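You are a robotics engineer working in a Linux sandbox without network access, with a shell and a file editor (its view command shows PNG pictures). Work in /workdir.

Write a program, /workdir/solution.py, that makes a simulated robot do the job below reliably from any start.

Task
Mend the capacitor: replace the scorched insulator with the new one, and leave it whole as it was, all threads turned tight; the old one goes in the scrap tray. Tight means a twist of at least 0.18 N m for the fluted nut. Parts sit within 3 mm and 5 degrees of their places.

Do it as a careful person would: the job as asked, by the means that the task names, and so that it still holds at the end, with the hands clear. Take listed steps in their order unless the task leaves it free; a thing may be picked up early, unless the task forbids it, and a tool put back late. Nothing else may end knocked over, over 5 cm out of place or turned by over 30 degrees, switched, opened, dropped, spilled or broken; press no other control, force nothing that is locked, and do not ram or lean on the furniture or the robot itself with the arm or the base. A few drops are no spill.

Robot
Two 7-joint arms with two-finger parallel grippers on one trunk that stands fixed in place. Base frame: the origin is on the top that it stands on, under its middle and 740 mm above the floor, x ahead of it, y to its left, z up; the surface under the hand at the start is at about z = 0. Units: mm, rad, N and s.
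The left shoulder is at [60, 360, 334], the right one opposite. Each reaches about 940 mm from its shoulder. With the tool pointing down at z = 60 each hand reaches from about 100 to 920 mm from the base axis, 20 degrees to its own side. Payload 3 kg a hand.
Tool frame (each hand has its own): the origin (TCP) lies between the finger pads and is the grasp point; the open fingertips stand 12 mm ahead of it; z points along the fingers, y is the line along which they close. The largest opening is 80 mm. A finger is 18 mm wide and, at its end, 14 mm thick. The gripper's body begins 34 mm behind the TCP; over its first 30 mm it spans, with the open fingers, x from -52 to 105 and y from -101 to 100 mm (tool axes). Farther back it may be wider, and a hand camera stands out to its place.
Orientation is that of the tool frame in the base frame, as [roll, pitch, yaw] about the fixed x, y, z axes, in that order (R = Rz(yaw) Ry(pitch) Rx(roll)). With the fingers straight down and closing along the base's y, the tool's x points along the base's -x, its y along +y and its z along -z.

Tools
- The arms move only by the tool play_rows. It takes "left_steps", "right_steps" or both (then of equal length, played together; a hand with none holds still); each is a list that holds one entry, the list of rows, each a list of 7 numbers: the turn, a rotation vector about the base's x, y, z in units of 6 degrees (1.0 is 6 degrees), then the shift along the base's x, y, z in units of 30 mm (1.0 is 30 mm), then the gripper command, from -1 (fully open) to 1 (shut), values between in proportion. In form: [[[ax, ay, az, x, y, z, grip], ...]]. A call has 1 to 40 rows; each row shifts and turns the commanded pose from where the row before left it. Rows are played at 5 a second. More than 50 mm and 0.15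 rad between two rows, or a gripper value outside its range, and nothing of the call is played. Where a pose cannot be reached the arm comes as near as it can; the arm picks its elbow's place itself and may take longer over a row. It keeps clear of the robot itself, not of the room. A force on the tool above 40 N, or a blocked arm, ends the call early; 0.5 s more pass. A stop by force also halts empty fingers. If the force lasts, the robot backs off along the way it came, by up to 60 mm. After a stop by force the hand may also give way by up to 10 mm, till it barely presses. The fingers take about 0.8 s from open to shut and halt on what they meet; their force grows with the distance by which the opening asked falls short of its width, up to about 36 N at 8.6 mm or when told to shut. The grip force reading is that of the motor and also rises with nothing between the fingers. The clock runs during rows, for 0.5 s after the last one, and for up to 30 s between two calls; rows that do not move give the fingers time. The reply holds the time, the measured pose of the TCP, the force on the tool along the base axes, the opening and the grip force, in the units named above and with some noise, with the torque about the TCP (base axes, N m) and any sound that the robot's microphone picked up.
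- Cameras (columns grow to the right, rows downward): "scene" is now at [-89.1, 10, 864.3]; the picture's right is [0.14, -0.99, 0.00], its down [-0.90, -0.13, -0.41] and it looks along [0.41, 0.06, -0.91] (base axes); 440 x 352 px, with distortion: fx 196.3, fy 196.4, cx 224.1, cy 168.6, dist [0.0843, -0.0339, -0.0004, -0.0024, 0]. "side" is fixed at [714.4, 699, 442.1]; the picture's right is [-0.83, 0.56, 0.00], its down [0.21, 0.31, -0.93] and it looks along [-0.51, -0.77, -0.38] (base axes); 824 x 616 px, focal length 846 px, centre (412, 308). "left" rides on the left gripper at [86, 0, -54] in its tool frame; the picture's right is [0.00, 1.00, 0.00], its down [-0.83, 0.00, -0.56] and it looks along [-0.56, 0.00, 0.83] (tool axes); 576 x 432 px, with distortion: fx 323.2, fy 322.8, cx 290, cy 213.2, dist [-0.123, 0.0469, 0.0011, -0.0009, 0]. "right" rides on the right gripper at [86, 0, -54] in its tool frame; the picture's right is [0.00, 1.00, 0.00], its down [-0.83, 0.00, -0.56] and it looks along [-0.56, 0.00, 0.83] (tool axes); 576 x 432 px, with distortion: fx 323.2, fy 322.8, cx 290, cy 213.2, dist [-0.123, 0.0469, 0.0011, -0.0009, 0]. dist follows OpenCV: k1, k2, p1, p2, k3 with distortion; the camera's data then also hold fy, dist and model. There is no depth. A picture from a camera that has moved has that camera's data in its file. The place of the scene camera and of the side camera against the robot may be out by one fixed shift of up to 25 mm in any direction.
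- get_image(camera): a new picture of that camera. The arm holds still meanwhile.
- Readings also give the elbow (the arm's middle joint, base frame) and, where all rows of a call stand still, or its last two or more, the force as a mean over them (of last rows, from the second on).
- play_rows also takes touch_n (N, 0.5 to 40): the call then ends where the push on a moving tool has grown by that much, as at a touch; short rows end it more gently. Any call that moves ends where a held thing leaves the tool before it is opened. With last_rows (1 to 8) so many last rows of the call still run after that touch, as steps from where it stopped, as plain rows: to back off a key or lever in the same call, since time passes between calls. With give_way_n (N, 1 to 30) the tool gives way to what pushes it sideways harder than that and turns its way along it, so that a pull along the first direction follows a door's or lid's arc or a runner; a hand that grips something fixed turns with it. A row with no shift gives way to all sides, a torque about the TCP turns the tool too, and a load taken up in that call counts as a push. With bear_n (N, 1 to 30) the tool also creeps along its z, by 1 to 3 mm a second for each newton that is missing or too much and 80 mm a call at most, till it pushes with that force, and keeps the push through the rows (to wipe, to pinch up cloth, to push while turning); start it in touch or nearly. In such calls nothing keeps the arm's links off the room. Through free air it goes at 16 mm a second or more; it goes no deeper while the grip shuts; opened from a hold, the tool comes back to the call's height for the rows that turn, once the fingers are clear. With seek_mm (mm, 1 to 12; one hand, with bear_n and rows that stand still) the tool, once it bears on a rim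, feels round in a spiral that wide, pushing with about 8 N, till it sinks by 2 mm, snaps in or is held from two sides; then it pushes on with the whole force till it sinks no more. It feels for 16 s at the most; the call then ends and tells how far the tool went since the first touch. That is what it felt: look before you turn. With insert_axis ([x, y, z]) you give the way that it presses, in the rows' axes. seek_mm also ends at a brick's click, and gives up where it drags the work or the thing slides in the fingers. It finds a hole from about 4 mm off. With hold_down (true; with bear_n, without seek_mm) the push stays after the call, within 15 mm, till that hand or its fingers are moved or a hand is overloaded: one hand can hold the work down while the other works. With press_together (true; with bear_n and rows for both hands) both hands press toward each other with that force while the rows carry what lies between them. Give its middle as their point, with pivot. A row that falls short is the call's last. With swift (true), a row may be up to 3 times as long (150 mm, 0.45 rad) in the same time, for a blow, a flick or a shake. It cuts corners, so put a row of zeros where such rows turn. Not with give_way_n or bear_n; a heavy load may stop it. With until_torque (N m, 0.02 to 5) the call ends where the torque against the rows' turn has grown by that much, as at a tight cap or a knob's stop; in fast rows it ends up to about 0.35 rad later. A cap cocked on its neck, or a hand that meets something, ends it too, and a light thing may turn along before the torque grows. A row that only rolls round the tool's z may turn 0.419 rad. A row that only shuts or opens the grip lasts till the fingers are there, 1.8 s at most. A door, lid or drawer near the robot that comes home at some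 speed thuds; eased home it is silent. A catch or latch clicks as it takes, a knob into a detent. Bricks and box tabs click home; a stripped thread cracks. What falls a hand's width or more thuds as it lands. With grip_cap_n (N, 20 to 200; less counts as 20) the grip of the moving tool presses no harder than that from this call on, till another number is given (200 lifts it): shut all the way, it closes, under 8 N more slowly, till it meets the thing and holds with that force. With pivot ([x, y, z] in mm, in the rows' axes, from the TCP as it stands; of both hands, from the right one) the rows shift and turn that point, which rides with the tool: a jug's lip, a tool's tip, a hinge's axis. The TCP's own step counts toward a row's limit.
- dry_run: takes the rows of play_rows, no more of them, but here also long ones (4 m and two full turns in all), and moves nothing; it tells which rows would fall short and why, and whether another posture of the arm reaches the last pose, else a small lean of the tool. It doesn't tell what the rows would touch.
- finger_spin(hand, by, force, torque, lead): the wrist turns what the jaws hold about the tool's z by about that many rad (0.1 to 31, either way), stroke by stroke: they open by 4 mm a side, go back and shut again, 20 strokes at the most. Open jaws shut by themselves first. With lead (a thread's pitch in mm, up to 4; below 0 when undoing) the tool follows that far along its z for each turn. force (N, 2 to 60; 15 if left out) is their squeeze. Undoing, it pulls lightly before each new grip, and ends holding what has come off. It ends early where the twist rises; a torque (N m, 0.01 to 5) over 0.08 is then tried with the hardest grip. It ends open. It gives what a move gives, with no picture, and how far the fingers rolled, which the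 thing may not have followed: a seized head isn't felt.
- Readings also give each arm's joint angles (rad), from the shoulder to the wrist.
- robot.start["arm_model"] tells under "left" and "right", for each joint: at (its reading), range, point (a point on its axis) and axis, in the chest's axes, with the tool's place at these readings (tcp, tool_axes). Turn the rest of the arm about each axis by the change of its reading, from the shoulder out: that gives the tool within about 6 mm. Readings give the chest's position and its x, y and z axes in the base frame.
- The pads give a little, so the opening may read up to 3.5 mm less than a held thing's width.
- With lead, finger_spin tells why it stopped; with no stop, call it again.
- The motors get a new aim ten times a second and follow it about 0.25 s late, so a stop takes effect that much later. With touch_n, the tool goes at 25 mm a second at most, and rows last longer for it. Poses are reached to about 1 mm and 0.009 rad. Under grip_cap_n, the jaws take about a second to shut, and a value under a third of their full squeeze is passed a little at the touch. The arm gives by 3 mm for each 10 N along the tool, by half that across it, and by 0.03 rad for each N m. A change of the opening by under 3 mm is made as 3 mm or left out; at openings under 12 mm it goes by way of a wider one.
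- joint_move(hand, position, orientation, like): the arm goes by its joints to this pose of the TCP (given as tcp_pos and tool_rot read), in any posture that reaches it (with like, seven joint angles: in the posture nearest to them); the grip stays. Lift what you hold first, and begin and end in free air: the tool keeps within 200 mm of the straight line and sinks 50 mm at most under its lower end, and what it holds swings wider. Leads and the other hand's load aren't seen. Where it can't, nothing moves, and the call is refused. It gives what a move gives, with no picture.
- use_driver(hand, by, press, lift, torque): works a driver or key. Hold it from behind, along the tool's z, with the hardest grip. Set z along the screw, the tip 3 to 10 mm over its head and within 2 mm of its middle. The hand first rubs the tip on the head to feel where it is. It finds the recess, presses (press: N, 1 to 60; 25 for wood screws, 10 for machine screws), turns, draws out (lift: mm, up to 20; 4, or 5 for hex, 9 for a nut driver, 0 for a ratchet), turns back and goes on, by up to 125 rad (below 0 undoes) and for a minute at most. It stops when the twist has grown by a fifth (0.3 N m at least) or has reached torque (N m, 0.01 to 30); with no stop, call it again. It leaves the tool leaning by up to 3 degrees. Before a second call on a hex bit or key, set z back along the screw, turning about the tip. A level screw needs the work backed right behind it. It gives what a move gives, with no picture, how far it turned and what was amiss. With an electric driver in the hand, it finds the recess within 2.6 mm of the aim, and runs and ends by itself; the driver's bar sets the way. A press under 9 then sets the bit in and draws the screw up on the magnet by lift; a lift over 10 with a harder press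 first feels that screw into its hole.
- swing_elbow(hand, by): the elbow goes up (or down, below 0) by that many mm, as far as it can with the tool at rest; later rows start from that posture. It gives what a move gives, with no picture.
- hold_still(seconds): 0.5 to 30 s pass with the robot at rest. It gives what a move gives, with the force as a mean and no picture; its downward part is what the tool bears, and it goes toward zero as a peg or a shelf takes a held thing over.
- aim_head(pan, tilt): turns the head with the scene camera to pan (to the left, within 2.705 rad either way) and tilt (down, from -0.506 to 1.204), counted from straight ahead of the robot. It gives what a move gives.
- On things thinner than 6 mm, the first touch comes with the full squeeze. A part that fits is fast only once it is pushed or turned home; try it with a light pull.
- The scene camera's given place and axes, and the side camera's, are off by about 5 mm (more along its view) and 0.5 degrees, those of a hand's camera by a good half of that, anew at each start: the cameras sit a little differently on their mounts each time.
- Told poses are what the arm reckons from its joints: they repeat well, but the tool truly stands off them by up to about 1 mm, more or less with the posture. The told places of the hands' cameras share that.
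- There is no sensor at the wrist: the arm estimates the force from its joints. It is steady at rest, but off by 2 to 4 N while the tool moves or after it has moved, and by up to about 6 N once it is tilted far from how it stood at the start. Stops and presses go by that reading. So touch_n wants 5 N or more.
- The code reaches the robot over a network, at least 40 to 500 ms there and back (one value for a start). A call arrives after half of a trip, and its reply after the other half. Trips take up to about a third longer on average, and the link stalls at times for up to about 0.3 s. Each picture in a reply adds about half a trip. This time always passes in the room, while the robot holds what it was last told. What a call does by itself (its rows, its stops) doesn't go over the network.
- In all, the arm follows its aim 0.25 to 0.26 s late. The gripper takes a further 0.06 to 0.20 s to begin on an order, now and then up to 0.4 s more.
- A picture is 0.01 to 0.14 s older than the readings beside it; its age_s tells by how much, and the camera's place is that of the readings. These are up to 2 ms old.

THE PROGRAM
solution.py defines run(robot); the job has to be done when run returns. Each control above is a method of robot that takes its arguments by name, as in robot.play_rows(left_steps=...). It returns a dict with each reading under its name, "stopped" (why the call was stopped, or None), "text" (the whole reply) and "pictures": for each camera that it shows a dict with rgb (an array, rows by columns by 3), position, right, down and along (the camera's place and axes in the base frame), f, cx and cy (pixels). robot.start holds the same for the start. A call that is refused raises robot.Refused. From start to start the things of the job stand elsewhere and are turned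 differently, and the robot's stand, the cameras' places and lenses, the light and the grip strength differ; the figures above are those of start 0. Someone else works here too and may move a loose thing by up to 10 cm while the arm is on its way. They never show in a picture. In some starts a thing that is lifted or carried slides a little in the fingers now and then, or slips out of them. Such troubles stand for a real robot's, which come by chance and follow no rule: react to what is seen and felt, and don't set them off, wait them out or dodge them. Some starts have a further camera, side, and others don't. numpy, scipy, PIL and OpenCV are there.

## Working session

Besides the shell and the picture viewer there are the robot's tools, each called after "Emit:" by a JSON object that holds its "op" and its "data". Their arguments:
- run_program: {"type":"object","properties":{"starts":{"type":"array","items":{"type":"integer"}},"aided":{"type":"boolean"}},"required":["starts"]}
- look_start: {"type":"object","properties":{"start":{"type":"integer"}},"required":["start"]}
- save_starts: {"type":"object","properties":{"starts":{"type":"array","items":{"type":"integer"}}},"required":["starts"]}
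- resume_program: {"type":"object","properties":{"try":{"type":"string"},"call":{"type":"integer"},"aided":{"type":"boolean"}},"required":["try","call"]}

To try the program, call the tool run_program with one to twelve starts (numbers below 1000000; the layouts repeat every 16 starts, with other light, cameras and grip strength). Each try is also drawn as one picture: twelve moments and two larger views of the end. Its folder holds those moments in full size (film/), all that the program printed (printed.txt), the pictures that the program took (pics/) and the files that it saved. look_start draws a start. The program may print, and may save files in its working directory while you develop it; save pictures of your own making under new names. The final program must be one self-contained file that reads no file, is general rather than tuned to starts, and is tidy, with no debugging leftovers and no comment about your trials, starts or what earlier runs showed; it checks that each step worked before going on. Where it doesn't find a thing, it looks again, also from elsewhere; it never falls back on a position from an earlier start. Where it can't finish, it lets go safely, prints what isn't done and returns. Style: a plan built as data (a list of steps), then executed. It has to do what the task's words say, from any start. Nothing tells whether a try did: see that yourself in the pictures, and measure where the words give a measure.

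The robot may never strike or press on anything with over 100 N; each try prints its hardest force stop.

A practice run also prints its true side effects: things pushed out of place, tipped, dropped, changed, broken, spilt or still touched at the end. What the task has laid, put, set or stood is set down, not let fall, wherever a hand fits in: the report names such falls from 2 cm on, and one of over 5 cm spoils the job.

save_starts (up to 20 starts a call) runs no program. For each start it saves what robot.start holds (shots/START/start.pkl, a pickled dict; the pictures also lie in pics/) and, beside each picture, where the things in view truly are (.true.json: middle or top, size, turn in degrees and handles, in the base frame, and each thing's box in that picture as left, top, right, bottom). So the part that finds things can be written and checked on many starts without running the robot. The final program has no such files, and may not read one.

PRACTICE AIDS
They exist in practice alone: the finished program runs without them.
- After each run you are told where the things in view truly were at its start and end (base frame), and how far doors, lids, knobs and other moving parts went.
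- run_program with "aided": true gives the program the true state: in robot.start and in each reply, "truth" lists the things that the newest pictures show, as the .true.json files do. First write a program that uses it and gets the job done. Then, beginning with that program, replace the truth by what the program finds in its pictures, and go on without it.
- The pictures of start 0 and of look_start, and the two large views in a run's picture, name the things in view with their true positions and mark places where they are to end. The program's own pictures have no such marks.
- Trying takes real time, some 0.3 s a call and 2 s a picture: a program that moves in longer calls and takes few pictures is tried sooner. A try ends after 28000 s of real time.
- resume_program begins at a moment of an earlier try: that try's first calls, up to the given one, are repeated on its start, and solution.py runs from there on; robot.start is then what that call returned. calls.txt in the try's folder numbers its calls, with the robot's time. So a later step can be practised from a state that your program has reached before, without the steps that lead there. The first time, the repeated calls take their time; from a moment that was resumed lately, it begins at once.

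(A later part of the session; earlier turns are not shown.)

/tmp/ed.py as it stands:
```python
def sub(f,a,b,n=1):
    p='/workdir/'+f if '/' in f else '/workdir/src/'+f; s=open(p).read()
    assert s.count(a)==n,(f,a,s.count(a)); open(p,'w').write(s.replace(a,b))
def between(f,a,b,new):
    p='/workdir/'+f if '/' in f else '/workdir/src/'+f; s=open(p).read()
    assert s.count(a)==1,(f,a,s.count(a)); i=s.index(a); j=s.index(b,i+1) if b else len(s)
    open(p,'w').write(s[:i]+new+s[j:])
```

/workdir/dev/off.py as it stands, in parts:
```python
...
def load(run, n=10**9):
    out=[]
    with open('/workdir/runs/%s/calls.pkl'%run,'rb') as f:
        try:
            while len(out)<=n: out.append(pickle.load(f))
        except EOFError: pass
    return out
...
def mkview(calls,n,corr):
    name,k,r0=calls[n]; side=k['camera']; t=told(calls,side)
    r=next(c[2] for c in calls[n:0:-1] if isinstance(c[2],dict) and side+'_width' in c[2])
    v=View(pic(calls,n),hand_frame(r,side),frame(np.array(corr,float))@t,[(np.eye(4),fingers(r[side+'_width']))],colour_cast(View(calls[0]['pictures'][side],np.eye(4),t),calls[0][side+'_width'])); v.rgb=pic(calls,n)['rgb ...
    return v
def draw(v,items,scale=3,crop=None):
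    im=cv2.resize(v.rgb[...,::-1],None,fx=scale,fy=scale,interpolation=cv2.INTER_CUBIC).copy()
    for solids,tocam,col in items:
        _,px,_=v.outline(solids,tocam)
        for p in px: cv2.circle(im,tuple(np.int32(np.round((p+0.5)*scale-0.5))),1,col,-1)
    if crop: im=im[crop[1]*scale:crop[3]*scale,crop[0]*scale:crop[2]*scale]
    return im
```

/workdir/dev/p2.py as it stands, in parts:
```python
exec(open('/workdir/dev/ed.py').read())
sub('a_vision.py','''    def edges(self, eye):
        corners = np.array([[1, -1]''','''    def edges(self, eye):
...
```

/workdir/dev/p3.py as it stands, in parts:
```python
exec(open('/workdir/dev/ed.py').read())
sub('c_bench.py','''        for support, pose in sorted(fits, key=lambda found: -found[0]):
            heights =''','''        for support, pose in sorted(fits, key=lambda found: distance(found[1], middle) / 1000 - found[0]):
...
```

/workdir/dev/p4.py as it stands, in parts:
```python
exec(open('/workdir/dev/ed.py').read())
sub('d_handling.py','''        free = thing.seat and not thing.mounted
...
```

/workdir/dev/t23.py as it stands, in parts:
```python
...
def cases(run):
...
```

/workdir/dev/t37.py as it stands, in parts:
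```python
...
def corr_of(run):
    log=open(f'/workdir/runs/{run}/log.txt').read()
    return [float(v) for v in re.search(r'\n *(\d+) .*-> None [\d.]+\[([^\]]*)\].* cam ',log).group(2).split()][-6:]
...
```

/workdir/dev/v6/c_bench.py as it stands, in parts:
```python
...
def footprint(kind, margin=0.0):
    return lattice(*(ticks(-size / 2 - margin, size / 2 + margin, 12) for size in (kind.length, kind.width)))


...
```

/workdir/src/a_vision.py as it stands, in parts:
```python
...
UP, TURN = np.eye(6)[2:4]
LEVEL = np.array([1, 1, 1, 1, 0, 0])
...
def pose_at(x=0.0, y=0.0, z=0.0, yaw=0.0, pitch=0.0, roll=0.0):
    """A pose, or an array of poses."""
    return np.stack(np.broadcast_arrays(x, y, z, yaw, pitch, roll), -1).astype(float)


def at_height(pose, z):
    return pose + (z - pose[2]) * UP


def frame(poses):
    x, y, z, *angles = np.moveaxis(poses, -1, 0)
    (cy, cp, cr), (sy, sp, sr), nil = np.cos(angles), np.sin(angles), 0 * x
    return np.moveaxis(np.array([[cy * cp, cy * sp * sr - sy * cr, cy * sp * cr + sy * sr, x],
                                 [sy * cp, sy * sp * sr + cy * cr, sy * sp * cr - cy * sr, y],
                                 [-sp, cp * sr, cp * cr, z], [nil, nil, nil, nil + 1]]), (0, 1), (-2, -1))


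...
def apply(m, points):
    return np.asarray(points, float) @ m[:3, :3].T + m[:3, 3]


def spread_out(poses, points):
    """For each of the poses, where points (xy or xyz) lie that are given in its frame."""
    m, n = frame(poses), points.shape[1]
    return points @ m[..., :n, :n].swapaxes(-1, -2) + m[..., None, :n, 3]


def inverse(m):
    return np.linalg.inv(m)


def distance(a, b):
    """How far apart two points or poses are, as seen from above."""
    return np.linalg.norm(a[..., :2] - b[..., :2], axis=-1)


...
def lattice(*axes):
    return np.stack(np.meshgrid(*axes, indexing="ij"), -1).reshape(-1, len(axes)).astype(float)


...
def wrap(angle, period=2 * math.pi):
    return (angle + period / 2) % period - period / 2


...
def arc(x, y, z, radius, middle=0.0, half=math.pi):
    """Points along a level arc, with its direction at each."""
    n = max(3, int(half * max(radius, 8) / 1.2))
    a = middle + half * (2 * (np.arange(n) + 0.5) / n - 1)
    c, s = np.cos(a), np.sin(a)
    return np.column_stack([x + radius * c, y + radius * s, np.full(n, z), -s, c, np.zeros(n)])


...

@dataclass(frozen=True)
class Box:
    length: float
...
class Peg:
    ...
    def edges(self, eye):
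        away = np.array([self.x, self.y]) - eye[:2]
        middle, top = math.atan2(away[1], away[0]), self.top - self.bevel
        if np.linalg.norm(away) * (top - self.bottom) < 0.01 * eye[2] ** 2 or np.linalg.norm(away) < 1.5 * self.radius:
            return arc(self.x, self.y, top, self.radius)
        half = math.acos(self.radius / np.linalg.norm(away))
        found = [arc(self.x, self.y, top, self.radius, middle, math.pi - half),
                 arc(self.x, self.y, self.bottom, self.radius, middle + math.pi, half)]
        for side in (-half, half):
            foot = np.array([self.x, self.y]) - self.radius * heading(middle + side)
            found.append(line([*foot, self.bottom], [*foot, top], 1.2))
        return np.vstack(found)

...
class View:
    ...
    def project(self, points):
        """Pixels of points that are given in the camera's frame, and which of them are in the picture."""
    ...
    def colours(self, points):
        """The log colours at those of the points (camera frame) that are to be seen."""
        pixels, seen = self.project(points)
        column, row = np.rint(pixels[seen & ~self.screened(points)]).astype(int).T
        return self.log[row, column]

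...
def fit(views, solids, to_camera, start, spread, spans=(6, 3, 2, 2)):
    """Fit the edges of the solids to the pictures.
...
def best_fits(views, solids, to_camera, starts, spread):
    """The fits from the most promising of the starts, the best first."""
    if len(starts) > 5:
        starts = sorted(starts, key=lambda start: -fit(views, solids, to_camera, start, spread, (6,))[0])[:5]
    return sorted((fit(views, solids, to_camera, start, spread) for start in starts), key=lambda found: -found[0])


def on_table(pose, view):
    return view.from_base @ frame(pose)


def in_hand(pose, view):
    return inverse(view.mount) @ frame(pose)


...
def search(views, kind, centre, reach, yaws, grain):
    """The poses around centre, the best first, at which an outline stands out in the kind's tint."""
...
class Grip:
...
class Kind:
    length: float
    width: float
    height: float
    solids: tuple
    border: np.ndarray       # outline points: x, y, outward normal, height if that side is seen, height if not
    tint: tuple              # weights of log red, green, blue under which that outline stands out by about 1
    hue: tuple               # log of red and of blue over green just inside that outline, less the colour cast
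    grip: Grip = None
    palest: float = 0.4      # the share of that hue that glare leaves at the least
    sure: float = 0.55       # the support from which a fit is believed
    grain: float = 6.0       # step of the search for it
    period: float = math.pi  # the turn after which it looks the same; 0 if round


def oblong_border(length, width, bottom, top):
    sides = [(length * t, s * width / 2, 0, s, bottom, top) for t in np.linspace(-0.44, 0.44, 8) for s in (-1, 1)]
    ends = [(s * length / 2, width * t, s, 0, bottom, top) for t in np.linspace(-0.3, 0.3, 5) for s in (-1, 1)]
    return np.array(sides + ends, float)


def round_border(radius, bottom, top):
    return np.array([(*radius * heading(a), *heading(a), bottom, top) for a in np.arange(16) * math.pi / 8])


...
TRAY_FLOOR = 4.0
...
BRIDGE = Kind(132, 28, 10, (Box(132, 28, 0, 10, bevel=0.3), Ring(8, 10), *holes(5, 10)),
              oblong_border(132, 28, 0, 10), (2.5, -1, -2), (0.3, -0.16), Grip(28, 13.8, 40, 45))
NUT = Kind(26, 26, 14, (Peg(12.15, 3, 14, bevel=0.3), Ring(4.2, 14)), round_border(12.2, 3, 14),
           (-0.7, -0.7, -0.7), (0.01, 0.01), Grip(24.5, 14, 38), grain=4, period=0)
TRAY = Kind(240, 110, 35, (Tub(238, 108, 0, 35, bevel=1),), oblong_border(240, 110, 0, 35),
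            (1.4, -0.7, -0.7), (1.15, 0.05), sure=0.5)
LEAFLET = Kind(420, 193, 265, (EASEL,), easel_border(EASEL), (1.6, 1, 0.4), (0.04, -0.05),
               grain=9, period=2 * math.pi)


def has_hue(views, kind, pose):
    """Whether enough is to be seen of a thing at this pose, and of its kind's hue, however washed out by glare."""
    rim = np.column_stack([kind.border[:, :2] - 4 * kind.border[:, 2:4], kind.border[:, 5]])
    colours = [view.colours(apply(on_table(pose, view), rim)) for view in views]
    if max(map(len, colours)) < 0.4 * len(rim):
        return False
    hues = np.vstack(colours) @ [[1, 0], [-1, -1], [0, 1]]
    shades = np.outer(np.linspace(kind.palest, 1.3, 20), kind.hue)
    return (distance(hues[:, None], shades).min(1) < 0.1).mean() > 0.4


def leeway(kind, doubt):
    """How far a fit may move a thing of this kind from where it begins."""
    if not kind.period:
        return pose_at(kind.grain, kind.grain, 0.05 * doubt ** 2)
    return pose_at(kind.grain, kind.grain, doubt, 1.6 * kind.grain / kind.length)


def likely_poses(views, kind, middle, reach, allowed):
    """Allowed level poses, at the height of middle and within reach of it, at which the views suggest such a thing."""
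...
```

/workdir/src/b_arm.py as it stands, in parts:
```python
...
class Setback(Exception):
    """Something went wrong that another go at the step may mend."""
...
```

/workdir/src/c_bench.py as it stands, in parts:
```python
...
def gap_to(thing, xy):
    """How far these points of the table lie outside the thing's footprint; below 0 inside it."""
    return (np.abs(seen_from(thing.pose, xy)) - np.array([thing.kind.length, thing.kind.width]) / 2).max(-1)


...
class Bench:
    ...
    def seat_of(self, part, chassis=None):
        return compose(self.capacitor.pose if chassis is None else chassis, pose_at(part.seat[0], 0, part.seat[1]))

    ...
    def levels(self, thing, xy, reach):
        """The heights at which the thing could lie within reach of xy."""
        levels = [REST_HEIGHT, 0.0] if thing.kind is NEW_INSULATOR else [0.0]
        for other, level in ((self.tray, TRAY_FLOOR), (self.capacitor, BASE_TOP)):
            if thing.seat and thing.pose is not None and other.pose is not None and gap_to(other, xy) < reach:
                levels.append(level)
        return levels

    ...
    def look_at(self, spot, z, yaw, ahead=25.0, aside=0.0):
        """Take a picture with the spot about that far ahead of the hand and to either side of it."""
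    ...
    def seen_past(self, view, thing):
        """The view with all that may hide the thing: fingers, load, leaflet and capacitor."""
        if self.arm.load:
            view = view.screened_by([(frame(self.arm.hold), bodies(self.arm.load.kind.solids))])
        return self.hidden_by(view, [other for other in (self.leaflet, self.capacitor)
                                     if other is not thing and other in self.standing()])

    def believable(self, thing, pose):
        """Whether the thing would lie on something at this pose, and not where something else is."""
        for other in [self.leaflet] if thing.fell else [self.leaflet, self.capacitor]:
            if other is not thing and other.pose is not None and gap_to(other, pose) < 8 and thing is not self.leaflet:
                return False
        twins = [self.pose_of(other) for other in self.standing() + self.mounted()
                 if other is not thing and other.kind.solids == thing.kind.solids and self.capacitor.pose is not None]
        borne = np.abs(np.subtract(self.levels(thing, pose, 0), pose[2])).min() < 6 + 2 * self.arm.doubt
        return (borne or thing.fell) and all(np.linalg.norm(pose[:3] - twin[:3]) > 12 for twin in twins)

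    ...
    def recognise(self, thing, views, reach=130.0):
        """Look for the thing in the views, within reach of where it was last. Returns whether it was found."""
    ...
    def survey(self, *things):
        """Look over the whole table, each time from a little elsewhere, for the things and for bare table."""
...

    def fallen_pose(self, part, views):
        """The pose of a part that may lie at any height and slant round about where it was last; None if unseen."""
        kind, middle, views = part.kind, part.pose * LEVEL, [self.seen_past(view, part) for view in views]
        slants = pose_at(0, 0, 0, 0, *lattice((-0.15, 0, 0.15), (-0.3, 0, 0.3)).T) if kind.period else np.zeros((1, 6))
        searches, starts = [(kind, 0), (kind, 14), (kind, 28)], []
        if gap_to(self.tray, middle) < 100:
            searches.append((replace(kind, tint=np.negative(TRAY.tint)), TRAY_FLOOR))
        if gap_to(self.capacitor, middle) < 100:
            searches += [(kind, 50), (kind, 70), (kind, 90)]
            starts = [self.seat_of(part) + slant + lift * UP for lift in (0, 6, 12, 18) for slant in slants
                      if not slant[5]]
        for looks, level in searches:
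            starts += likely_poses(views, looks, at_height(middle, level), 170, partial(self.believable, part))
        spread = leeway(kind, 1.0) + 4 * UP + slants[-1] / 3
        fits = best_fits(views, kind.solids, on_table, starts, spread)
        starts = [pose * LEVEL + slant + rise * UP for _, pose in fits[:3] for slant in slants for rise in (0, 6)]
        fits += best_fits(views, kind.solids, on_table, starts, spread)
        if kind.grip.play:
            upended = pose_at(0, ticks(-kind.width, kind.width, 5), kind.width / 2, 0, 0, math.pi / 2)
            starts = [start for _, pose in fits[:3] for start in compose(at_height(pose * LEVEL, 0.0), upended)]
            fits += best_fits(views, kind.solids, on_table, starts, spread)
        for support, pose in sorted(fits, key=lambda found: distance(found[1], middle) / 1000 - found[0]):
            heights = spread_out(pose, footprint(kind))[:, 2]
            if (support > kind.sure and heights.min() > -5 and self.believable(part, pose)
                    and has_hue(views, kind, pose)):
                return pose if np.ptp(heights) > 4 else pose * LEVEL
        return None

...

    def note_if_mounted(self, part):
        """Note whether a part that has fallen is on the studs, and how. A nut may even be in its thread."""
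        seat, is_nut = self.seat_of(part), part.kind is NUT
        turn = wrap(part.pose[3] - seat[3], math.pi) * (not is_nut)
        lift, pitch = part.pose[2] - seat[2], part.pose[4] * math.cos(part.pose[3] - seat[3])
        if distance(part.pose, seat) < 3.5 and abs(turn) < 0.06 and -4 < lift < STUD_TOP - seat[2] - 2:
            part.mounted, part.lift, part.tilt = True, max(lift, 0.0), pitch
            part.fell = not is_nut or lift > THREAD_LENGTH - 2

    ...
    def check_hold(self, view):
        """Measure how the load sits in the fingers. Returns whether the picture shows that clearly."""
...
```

View /workdir/dev/a.png

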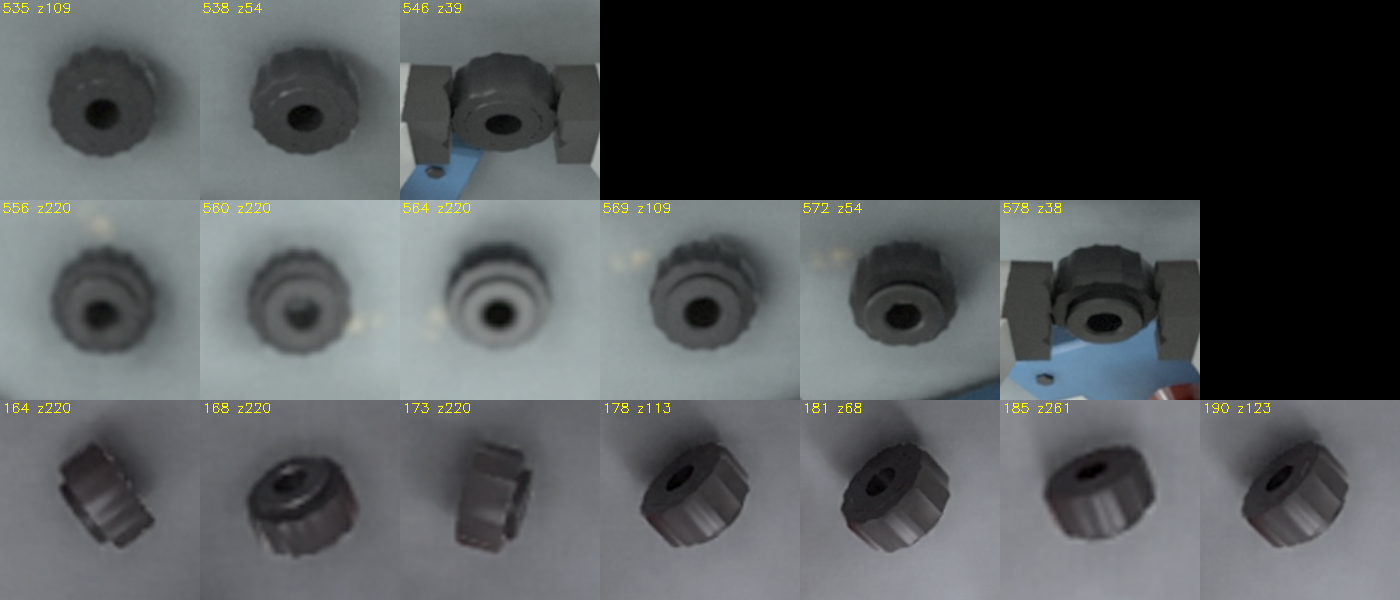

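```bash
cd /workdir; mkdir -p dev/v10; cp src/*.py dev/v10/; cat > dev/p40.py <<'EOF'
exec(open('/workdir/dev/ed.py').read())
A='a_vision.py'
sub(A,'''        found = [arc(self.x, self.y, top, self.radius, middle, math.pi - half),
                 arc(self.x, self.y, self.bottom, self.radius, middle + math.pi, half)]
''','''        far, near = (middle, math.pi - half), (middle + math.pi, half)
        found = [arc(self.x, self.y, top, self.radius, *(far if eye[2] > top else near)),
                 arc(self.x, self.y, self.bottom, self.radius, *(far if eye[2] < self.bottom else near))]
''')
sub(A,'''@dataclass(frozen=True)
class Ring:''','''class Wheel(Peg):
    """A peg that lies on its side: x and z have changed places."""

    def edges(self, eye):
        return super().edges(eye[::-1])[:, [2, 1, 0, 5, 4, 3]]

    def hides(self, points, eye):
        return super().hides(points[:, ::-1], eye[::-1])

    def heights(self, xy, margin):
        box = Box(self.top - self.bottom, 2 * self.radius, 0, self.x + self.radius, (self.top + self.bottom) / 2)
        return box.heights(xy, margin)


@dataclass(frozen=True)
class Ring:''')
sub(A,'''    period: float = math.pi  # the turn after which it looks the same; 0 if round
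''','''    period: float = math.pi  # the turn after which it looks the same; 0 if round
    tipping: tuple = (0, 0)  # if it has tumbled: the pitch and roll from which it tips on toward lying right
''')
sub(A,'''               grain=9, period=2 * math.pi)

''','''               grain=9, period=2 * math.pi)

BRIDGE_ON_EDGE = replace(BRIDGE, width=10, height=28, solids=(Box(132, 10, 0, 28, bevel=0.3),),
                         border=oblong_border(132, 10, 0, 28), grip=Grip(10, 30, 30, 45), tipping=(0, 0.5))
UPTURNED_NUT = replace(NUT, solids=(Peg(12.15, 0, 11, bevel=0.3), Peg(9, 11, 14), Ring(4.2, 14)),
                       border=round_border(12.2, 0, 11), tipping=(1.25, 0))
NUT_ON_EDGE = replace(NUT, length=14, height=25, solids=(Wheel(12.15, -7, 4, 12.5), Wheel(9, 4, 7, 12.5)),
                      border=oblong_border(12, 24, 7, 19), grip=Grip(24.5, 18, 38, 5), period=2 * math.pi,
                      tipping=(0.7, 0))


def attitudes(kind):
    """The kinds that stand for one thing: as it should lie, and then as it may lie after a fall."""
    families = (BRIDGE, BRIDGE_ON_EDGE), (NUT, UPTURNED_NUT, NUT_ON_EDGE)
    return next((family for family in families if kind in family), (kind,))

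''')
C='c_bench.py'
sub(C,'''                 if other is not thing and other.kind.solids == thing.kind.solids and self.capacitor.pose is not None]''',
'''                 if other is not thing and thing.seat and other.seat and other.seat[1] == thing.seat[1]]''')
between(C,'    def fallen_pose(','    def note_if_mounted','''    def slanted_fits(self, part, views):
        """Fits of a part that is right side up, but may lie at any height and slant round about where it was last."""
        kind, middle = attitudes(part.kind)[0], part.pose * LEVEL
        slants = pose_at(0, 0, 0, 0, *lattice((-0.15, 0, 0.15), (-0.3, 0, 0.3)).T) if kind.period else np.zeros((1, 6))
        searches, starts = [(kind, 0), (kind, 14), (kind, 28)], []
        if gap_to(self.tray, middle) < 100:
            searches.append((replace(kind, tint=np.negative(TRAY.tint)), TRAY_FLOOR))
        if gap_to(self.capacitor, middle) < 100:
            searches += [(kind, 50), (kind, 70), (kind, 90)]
            starts = [self.seat_of(part) + slant + lift * UP for lift in (0, 6, 12, 18) for slant in slants
                      if not slant[5]]
        for looks, level in searches:
            starts += likely_poses(views, looks, at_height(middle, level), 170, partial(self.believable, part))
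        spread = leeway(kind, 1.0) + 4 * UP + slants[-1] / 3
        fits = best_fits(views, kind.solids, on_table, starts, spread)
        starts = [pose * LEVEL + slant + rise * UP for _, pose in fits[:3] for slant in slants for rise in (0, 6)]
        return fits + best_fits(views, kind.solids, on_table, starts, spread)

    def find_fallen(self, part, views):
        """Look for a part that has fallen, whichever way up. Returns whether it was found."""
        (upright, *tumbled), views = attitudes(part.kind), [self.seen_past(view, part) for view in views]
        fits = [(*found, upright) for found in self.slanted_fits(part, views)]
        leads = [pose * LEVEL for _, pose, _ in sorted(fits, key=lambda found: -found[0])[:3]]
        for kind in tumbled:
            starts = [start for lead in leads for level in self.levels(part, lead, 0)
                      for start in likely_poses(views, kind, at_height(lead, level), 30, lambda pose: True)]
            starts += [start + math.pi * TURN for start in starts if kind.period > math.pi]
            fits += [(*found, kind) for found in best_fits(views, kind.solids, on_table, starts, leeway(kind, 1.0))]
        for support, pose, kind in sorted(fits, key=lambda found: distance(found[1], part.pose) / 1000 - found[0]):
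            heights = spread_out(pose, footprint(kind))[:, 2]
            if (support > kind.sure and heights.min() > -5 and self.believable(part, pose)
                    and has_hue(views, kind, pose)):
                part.kind, part.pose, part.lost = kind, pose if np.ptp(heights) > 4 else pose * LEVEL, False
                return True
        return False

    def track_down(self, part):
        """Find a part that has fallen: back on the studs, or anywhere else."""
        dropped_at, yaw = part.pose, self.arm.goal[3] + self.twist
        for widely in (False, True):
            if widely:
                self.survey(part)
            views = [self.look_at(part.pose, 220, yaw + turn, ahead=45) for turn in (0.0, 2.1, -2.1)]
            if gap_to(self.capacitor, part.pose) < 100:
                self.recognise(self.capacitor, views)
            if self.find_fallen(part, views):
                return self.note_if_mounted(part)
            part.pose, part.lost = dropped_at, True
        raise Setback(f"the {part.name} has fallen and is not to be seen")

''')
EOF
python3 dev/p40.py; cat > dev/t40.py <<'EOF'
exec(open('/workdir/dev/t23.py').read().split("def one(run)")[0])
KN={id(v):k for k,v in list(globals().items()) if isinstance(v,Kind)}
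def one(run):
    o=[]; bf=best_fits
    for run,n0,job,part,views,t in cases(run):
        if part.kind not in (NUT,BRIDGE): continue
        rec={}; fam=attitudes(part.kind)
        def spy(views,solids,*a):
            r=bf(views,solids,*a); k=next(k for k in fam if k.solids==solids)
            rec.setdefault(k,[]).extend(r); return r
        globals()['best_fits']=spy
        t0=time.time(); ok=job.find_fallen(part,views); globals()['best_fits']=bf
        c=apply(frame(part.pose),[0,0,part.kind.height/2]); near=lambda x: t and distance(x,np.array(t['centre'],float))<20
        o.append('%s %3d %-14s e%s yaw %.2f true z%s t%s  %s %.0fs'%(run[1:3]+run[9:],n0,KN[id(part.kind)] if ok else 'NONE',np.round(c-t['centre'],1) if t else None,part.pose[3],t and t['centre'][2],t and t['tilt'],
            ' '.join('%.2f'%max([s for s,x in rec.get(k,[]) if near(x)],default=0) for k in fam)+(' rev %.2f'%max([s for s,x in rec[part.kind] if abs(wrap(x[3]-part.pose[3]))>2],default=0) if part.kind is NUT_ON_EDGE else ''),time.time()-t0))
    return o
if __name__=='__main__':
    from multiprocessing import Pool
    runs=sys.argv[1:] or [p.split('/')[-2] for p in sorted(glob.glob('/workdir/runs/029*/calls.pkl')+glob.glob('/workdir/runs/03[2345]*/calls.pkl'))]
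    with Pool(2) as P: R=sum(P.map(one,runs,1),[])
    print('\n'.join(R))
EOF
OMP_NUM_THREADS=1 timeout 570 python3 dev/t40.py
```

```text
2932 207 NUT            e[-0.2 -0.1  0.7] yaw -1.07 true z83.0 t0  0.79 0.00 0.00 2s
2932 268 BRIDGE         e[-0.6 -0.2 -0.2] yaw -1.06 true z5.0 t0  0.92 0.47 5s
2933 430 NUT            e[ 0.3 -0.5  0.2] yaw 0.00 true z7.0 t0  0.91 0.54 0.53 2s
2933 462 NUT            e[ 0.1  0.4 -1.5] yaw 0.00 true z7.0 t180  0.89 0.82 0.60 2s
2933 491 NUT            e[ 0.3 -0.4 -1.6] yaw 0.00 true z7.0 t180  0.89 0.76 0.55 2s
2934 239 BRIDGE         e[0.1 0.1 0.6] yaw -0.44 true z5.0 t0  0.98 0.39 8s
2936 131 NUT            e[-0.1 -0.3  0.6] yaw -1.26 true z83.0 t0  0.79 0.00 0.00 2s
2936 168 NUT            e[ 0.3 -0.   0.8] yaw 0.00 true z21.0 t0  0.85 0.45 0.57 3s
2937 214 NUT            e[ 0.8 -0.7  0.3] yaw 0.00 true z21.0 t0  0.81 0.42 0.57 3s
2939 256 BRIDGE         e[0.1 0.  0.2] yaw -1.34 true z64.0 t0  0.90 0.00 7s
2939 288 BRIDGE         e[0.2 0.1 0.5] yaw 1.40 true z5.0 t0  0.96 0.32 8s
2940 132 NUT            e[ 0.3  0.3 -0.1] yaw 0.00 true z21.0 t0  0.89 0.55 0.65 3s
2942 152 NUT            e[0.6 0.1 1. ] yaw -1.57 true z83.0 t0  0.71 0.00 0.00 3s
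2945 241 BRIDGE         e[-1.4 -0.3  0.7] yaw -1.06 true z5.0 t0  0.91 0.39 6s
2945 273 BRIDGE         e[0.3 1.3 0.4] yaw -1.54 true z9.0 t0  0.95 0.00 7s
2946 255 BRIDGE         e[-0.1  0.1  0.2] yaw -2.59 true z64.0 t0  0.77 0.00 7s
2946 289 BRIDGE_ON_EDGE e[ 0.2 -0.4  0.2] yaw 0.50 true z14.0 t90  0.49 0.94 7s
3248 219 NUT            eNone yaw 0.00 true zNone tNone  0.00 0.00 0.00 2s
3249 219 NUT            e[ 0.4 -0.1  1. ] yaw 0.00 true z7.0 t0  0.93 0.56 0.72 2s
3249 492 NUT            e[ 0.9  0.6 -0.8] yaw 0.00 true z7.0 t180  0.90 0.83 0.64 2s
3249 584 NUT            e[0.2 0.6 1.9] yaw 0.00 true z7.0 t0  0.95 0.49 0.59 2s
3249 734 NUT            e[ 0.1 -0.5  0.2] yaw -2.71 true z83.0 t0  0.88 0.00 0.00 3s
3250 139 NUT            e[0.4 0.7 0.7] yaw 0.00 true z7.0 t0  0.91 0.48 0.66 2s
3251 160 NUT_ON_EDGE    e[-0.1 -0.7 -0.8] yaw 1.71 true z13.0 t90  0.62 0.55 0.79 rev 0.77 2s
3251 307 NUT_ON_EDGE    e[-0.7 -0.6 -0.4] yaw 2.22 true z13.0 t90  0.57 0.46 0.88 rev 0.68 3s
3252 254 BRIDGE         e[-0.2  0.2  0.9] yaw -1.53 true z5.0 t0  0.95 0.35 5s
3252 522 BRIDGE         e[ 0.3 -0.5  0.7] yaw -1.52 true z5.0 t0  0.96 0.29 6s
3252 556 BRIDGE         e[-0.8  0.3  0.8] yaw -1.45 true z5.0 t0  0.89 0.37 6s
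3253 215 NUT            e[ 0.5 -0.6  0.4] yaw -1.54 true z83.0 t0  0.88 0.00 0.00 3s
3253 587 NUT            e[0.2 0.  0.6] yaw 0.00 true z7.0 t0  0.95 0.53 0.58 2s
3255 434 BRIDGE         e[-0.5 -0.4 -0. ] yaw -1.36 true z19.0 t0  0.91 0.57 10s
3255 458 BRIDGE         e[-0.3  0.   0.7] yaw -1.25 true z19.0 t0  0.88 0.68 8s
3255 486 BRIDGE         e[ 0.1  0.2 -0.2] yaw -1.20 true z19.0 t0  0.92 0.71 9s
3256 137 NUT            e[-0.7 -0.1  0.7] yaw -1.18 true z83.0 t0  0.82 0.00 0.00 2s
3256 621 NUT            eNone yaw 0.00 true zNone tNone  0.00 0.00 0.00 3s
3256 724 NUT            e[-0.1 -0.  -0.5] yaw 0.00 true z7.0 t180  0.90 0.75 0.52 3s
3257 268 BRIDGE_ON_EDGE e[-0.3 -0.1  0.7] yaw -0.17 true z14.0 t90  0.49 0.95 4s
3257 291 BRIDGE_ON_EDGE e[ 0.4 -0.2  0.7] yaw -0.17 true z14.0 t90  0.56 0.95 5s
3257 341 BRIDGE_ON_EDGE e[-0.7  0.3  0.3] yaw -0.18 true z14.0 t90  0.53 0.95 5s
3257 365 BRIDGE_ON_EDGE e[-0.  -0.3  0.2] yaw -0.18 true z14.0 t90  0.54 0.97 5s
3257 394 BRIDGE_ON_EDGE e[ 0.2 -0.5  0.2] yaw -0.18 true z14.0 t90  0.54 0.95 5s
3257 418 BRIDGE_ON_EDGE e[-0.7 -0.3  0.9] yaw -0.18 true z14.0 t90  0.52 0.96 5s
3257 443 BRIDGE         e[ 160.4 -148.3   20.8] yaw 1.49 true z14.0 t90  0.50 0.00 4s
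3257 468 BRIDGE_ON_EDGE e[-0.8  0.5  0.2] yaw -0.19 true z14.0 t90  0.52 0.97 5s
3257 496 BRIDGE_ON_EDGE e[0.4 0.3 0.6] yaw -0.20 true z14.0 t90  0.51 0.94 4s
3257 522 BRIDGE_ON_EDGE e[-0.4  0.3  0.7] yaw -0.20 true z14.0 t90  0.52 0.94 5s
3257 546 BRIDGE_ON_EDGE e[ 0.2 -0.   0.6] yaw -0.21 true z14.0 t90  0.52 0.94 5s
3257 600 BRIDGE_ON_EDGE e[-0.6  0.3  0.4] yaw -0.21 true z14.0 t90  0.53 0.95 5s
3257 629 BRIDGE         e[ 0.5 -0.4  1.2] yaw 0.08 true z8.0 t177  0.96 0.40 4s
3257 654 BRIDGE         e[0.  0.  0.6] yaw 0.07 true z8.0 t177  0.97 0.37 3s
3258 158 NUT            e[-0.1  0.2  0.4] yaw 0.00 true z7.0 t0  0.91 0.49 0.59 3s
3261 142 NUT            e[0.6 0.4 1.1] yaw 0.00 true z7.0 t0  0.88 0.51 0.60 2s
3261 256 NUT            e[ 0.3 -0.4  0.7] yaw 0.00 true z7.0 t0  0.86 0.51 0.64 2s
3356 137 NUT            e[-0.7 -0.1  0.7] yaw -1.18 true z83.0 t0  0.82 0.00 0.00 2s
3356 621 NUT            eNone yaw 0.00 true zNone tNone  0.00 0.00 0.00 3s
34204 490 NUT            e[-0.1 -0.2  0.4] yaw 0.00 true z7.0 t0  0.90 0.50 0.57 2s
35106 266 BRIDGE         e[-0.   0.3 -0. ] yaw -1.49 true z5.0 t0  0.93 0.41 8s
35209 552 NUT            e[ 0.7 -0.4 -0.8] yaw 0.00 true z7.0 t180  0.92 0.80 0.54 2s
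```

```bash
cd /workdir; cat > dev/t41.py <<'EOF'
exec(open('/workdir/dev/t37.py').read().split("def crops")[0])
def one(run):
    log=open(f'/workdir/runs/{run}/log.txt',errors='ignore').read(); calls=load(run); corr=corr_of(run); o=[]
    for m in re.finditer(r'\n *(\d+) [^\n]*check_hold[^\n]* hold \[([^\]]*)\] TRUE[^\n]*tilt=(\d+)',log):
        n=int(m.group(1)); hold=pose_at(*[float(v) for v in m.group(2).split()])
        if calls[n][0]!='get_image': continue
        v=mkview(calls,n,corr)
        if abs(v.r['right_width']-24)>2.2: continue
        s=[best_fits([v],k.solids,in_hand,[hold+z*UP for z in (-3,0,3)],pose_at(0.1,0.7,3,0,0.01))[0][0] for k in (NUT,UPTURNED_NUT)]
        o.append((run,n,int(m.group(3)),*s))
    return o
if __name__=='__main__':
    from multiprocessing import Pool
    runs=[p.split('/')[-2] for p in sorted(glob.glob('/workdir/runs/029*/calls.pkl')+glob.glob('/workdir/runs/03[245]*/calls.pkl'))]
    with Pool(2) as P: R=sum(P.map(one,runs,1),[])
    up=np.array([r[3:] for r in R if r[2]<20]); print(len(up),'upright: NUT',np.percentile(up[:,0],[0,1,5,50]),'UPT',np.percentile(up[:,1],[50,95,99,100]),'diff',np.percentile(up[:,0]-up[:,1],[0,1,5,50]))
    for r in R:
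        if r[2]>=20 or r[3]-r[4]<0.12: print(r[0],r[1],r[2],'%.2f %.2f'%r[3:])
EOF
OMP_NUM_THREADS=1 timeout 570 python3 dev/t41.py
```

```text
307 upright: NUT [0.75 0.78 0.88 0.91] UPT [0.57 0.72 0.76 0.78] diff [0.06 0.14 0.19 0.34]
029_start33 548 180 0.79 0.54
029_start33 558 180 0.58 0.53
029_start33 564 167 0.64 0.49
029_start33 573 167 0.63 0.49
032_start48 246 180 0.63 0.69
032_start48 251 180 0.58 0.75
032_start49 518 180 0.56 0.48
032_start49 528 180 0.66 0.72
032_start49 534 180 0.66 0.49
032_start49 539 180 0.63 0.56
032_start49 562 180 0.66 0.55
032_start49 572 180 0.68 0.56
032_start49 579 179 0.65 0.57
032_start51 301 90 0.65 0.47
032_start51 395 90 0.48 0.45
032_start51 400 90 0.49 0.46
032_start56 648 180 0.59 0.65
032_start56 681 180 0.74 0.62
032_start56 718 180 0.52 0.70
032_start58 191 0 0.75 0.65
034_start202 158 0 0.78 0.72
035_start209 578 180 0.60 0.54
035_start209 588 180 0.65 0.66
```

```bash
cd /workdir; cat > dev/t42.py <<'EOF'
exec(open('/workdir/dev/t37.py').read().split("def crops")[0])
out=[]
for run,n in (('035_start209',578),('032_start49',528),('032_start56',718),('029_start33',548),('032_start48',251),('035_start209',546)):
    log=open(f'/workdir/runs/{run}/log.txt',errors='ignore').read(); calls=load(run,n); v=mkview(calls,n,corr_of(run))
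    hold=pose_at(*[float(x) for x in re.search(r'\n *%d [^\n]*check_hold[^\n]* hold \[([^\]]*)\]'%n,log).group(1).split()])
    k=UPTURNED_NUT if n!=546 else NUT
    s,p=best_fits([v],k.solids,in_hand,[hold+z*UP for z in (-3,0,3)],pose_at(0.1,0.7,3,0,0.01))[0]
    print(run,n,hold.round(1),round(s,2),p.round(1))
    c=v.project(apply(in_hand(p,v),[[0,0,7]]))[0][0].astype(int)
    v.rgb=np.uint8(255*(v.rgb/255.)**0.6)
    out.append(draw(v,[(k.solids,in_hand(p,v),(0,255,255))],5,(c[0]-50,c[1]-50,c[0]+50,c[1]+50)))
cv2.imwrite('/workdir/dev/a.png',np.vstack([np.hstack(out[:3]),np.hstack(out[3:])]))
EOF
python3 dev/t42.py
```

```text
035_start209 578 [ -2.8   0.  -11.1   0.    0.    0. ] 0.54 [ -2.8   0.3 -11.    0.    0.    0. ]
032_start49 528 [  5.7  -1.  -20.7   0.   -0.    0. ] 0.72 [  5.7  -0.2 -16.3   0.   -0.    0. ]
032_start56 718 [  2.6   0.3 -17.8   0.    0.    0. ] 0.7 [  2.6   0.5 -14.9   0.   -0.    0. ]
029_start33 548 [-2.4  0.  -6.5 -0.  -0.   0. ] 0.54 [-2.4  0.2 -3.4  0.  -0.   0. ]
032_start48 251 [ 0.2 -0.  -7.6  0.   0.   0. ] 0.75 [  0.2   0.  -11.8   0.    0.    0. ]
035_start209 546 [  0.4   0.2 -13.3   0.   -0.    0. ] 0.91 [  0.4   0.2 -13.2   0.   -0.    0. ]
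```

View /workdir/dev/a.png

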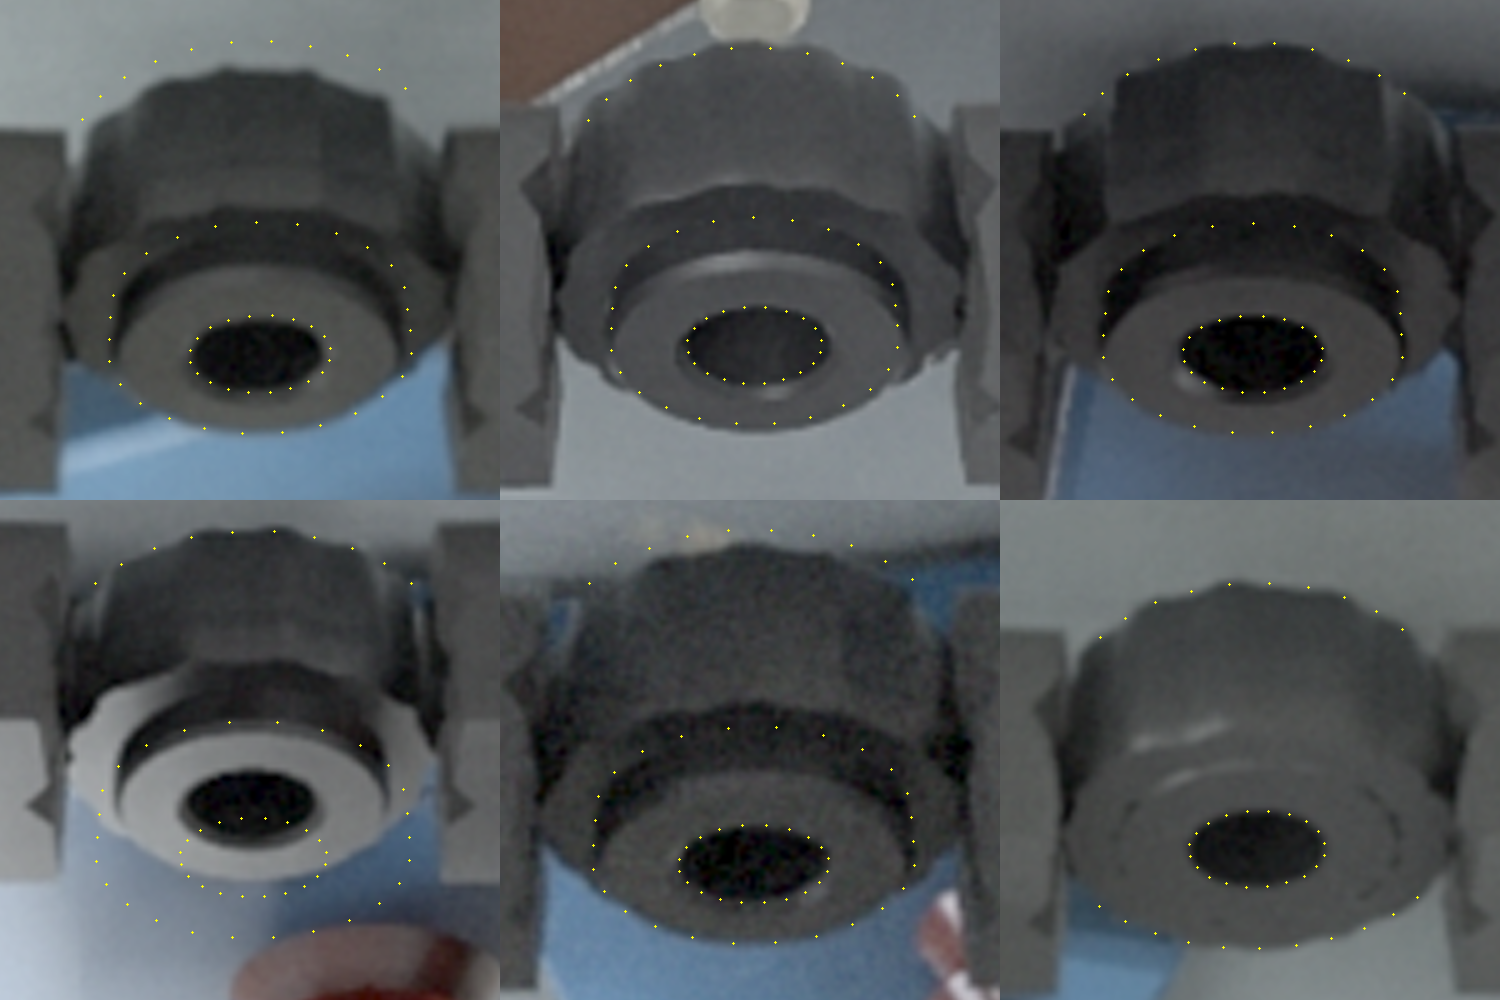

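```bash
cd /workdir; cat > dev/t43.py <<'EOF'
exec(open('/workdir/dev/t23.py').read().split("def one(run)")[0])
UP2=(Peg(12.15,0,11,bevel=0.3),Ring(8.8,14),Ring(4.2,14))
def dark(views,pose):
    r=[]
    for v in views:
        m=on_table(pose,v); eye=inverse(m)[:3,3]; a=math.atan2(eye[1],eye[0])
        f=lambda rad,z: v.colours(apply(m,arc(0,0,z,rad,a,0.9)[:,:3])).mean()
        r.append(f(7,14)-f(9,12.3))
    return np.round(r,2)
def one(run):
    o=[]
    for run,n0,job,part,views,t in cases(run):
        if part.kind is not NUT or not t or t['centre'][2]>40: continue
        p=pose_at(*t['centre'][:2],t['centre'][2]-7); views=[job.seen_past(v,part) for v in views]
        a=fit(views,NUT.solids,on_table,p,leeway(NUT,1)+4*UP); b=fit(views,UP2,on_table,p,leeway(NUT,1))
        c=fit(views,UP2[1:2],on_table,b[1],pose_at(.2,.2),(2,))
        o.append('%s %3d t%3d NUT %.2f UP2 %.2f ring %.2f dark %s'%(run[1:3]+run[9:],n0,t['tilt'],a[0],b[0],c[0],dark(views,b[1])))
    return o
if __name__=='__main__':
    from multiprocessing import Pool
    runs=sys.argv[1:] or [p.split('/')[-2] for p in sorted(glob.glob('/workdir/runs/029*/calls.pkl')+glob.glob('/workdir/runs/03[245]*/calls.pkl'))]
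    with Pool(2) as P: R=sum(P.map(one,runs,1),[])
    print('\n'.join(sorted(R,key=lambda r:r.split(' t')[1])))
EOF
OMP_NUM_THREADS=1 timeout 570 python3 dev/t43.py
```

```text
2937 214 t  0 NUT 0.82 UP2 0.41 ring 0.00 dark [  nan -0.01  0.05]
3261 256 t  0 NUT 0.85 UP2 0.51 ring 0.22 dark [ 0.02 -0.02  0.01]
2936 168 t  0 NUT 0.86 UP2 0.48 ring 0.23 dark [0.05 0.02 0.02]
3261 142 t  0 NUT 0.87 UP2 0.52 ring 0.31 dark [-0.02  0.11  0.03]
2940 132 t  0 NUT 0.88 UP2 0.57 ring 0.15 dark [ 0.02 -0.02  0.03]
3250 139 t  0 NUT 0.89 UP2 0.46 ring 0.06 dark [0.05 0.03 0.01]
3258 158 t  0 NUT 0.90 UP2 0.43 ring 0.03 dark [-0.02 -0.    0.08]
34204 490 t  0 NUT 0.90 UP2 0.49 ring 0.17 dark [-0.    0.02  0.04]
2933 430 t  0 NUT 0.91 UP2 0.55 ring 0.20 dark [0.01 0.   0.02]
3249 219 t  0 NUT 0.93 UP2 0.55 ring 0.24 dark [ 0.02 -0.01  0.05]
3253 587 t  0 NUT 0.94 UP2 0.50 ring 0.14 dark [ 0.02 -0.01  0.04]
3249 584 t  0 NUT 0.95 UP2 0.50 ring 0.28 dark [0.05 0.03 0.03]
3251 307 t 90 NUT 0.52 UP2 0.54 ring 0.40 dark [0.34 0.13 0.12]
3251 160 t 90 NUT 0.67 UP2 0.55 ring 0.47 dark [0.13 0.21 0.12]
2933 491 t180 NUT 0.88 UP2 0.78 ring 0.56 dark [0.3  0.09 0.35]
3256 724 t180 NUT 0.89 UP2 0.78 ring 0.60 dark [0.25 0.29 0.25]
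2933 462 t180 NUT 0.89 UP2 0.84 ring 0.73 dark [0.29 0.26 0.18]
3249 492 t180 NUT 0.89 UP2 0.85 ring 0.72 dark [0.32 0.19 0.27]
35209 552 t180 NUT 0.91 UP2 0.83 ring 0.69 dark [0.17 0.22 0.27]/workdir/dev/t43.py:7: RuntimeWarning: Mean of empty slice.
  f=lambda rad,z: v.colours(apply(m,arc(0,0,z,rad,a,0.9)[:,:3])).mean()
numpy/_core/_methods.py:144: RuntimeWarning: invalid value encountered in divide
  ret = ret.dtype.type(ret / rcount)
```

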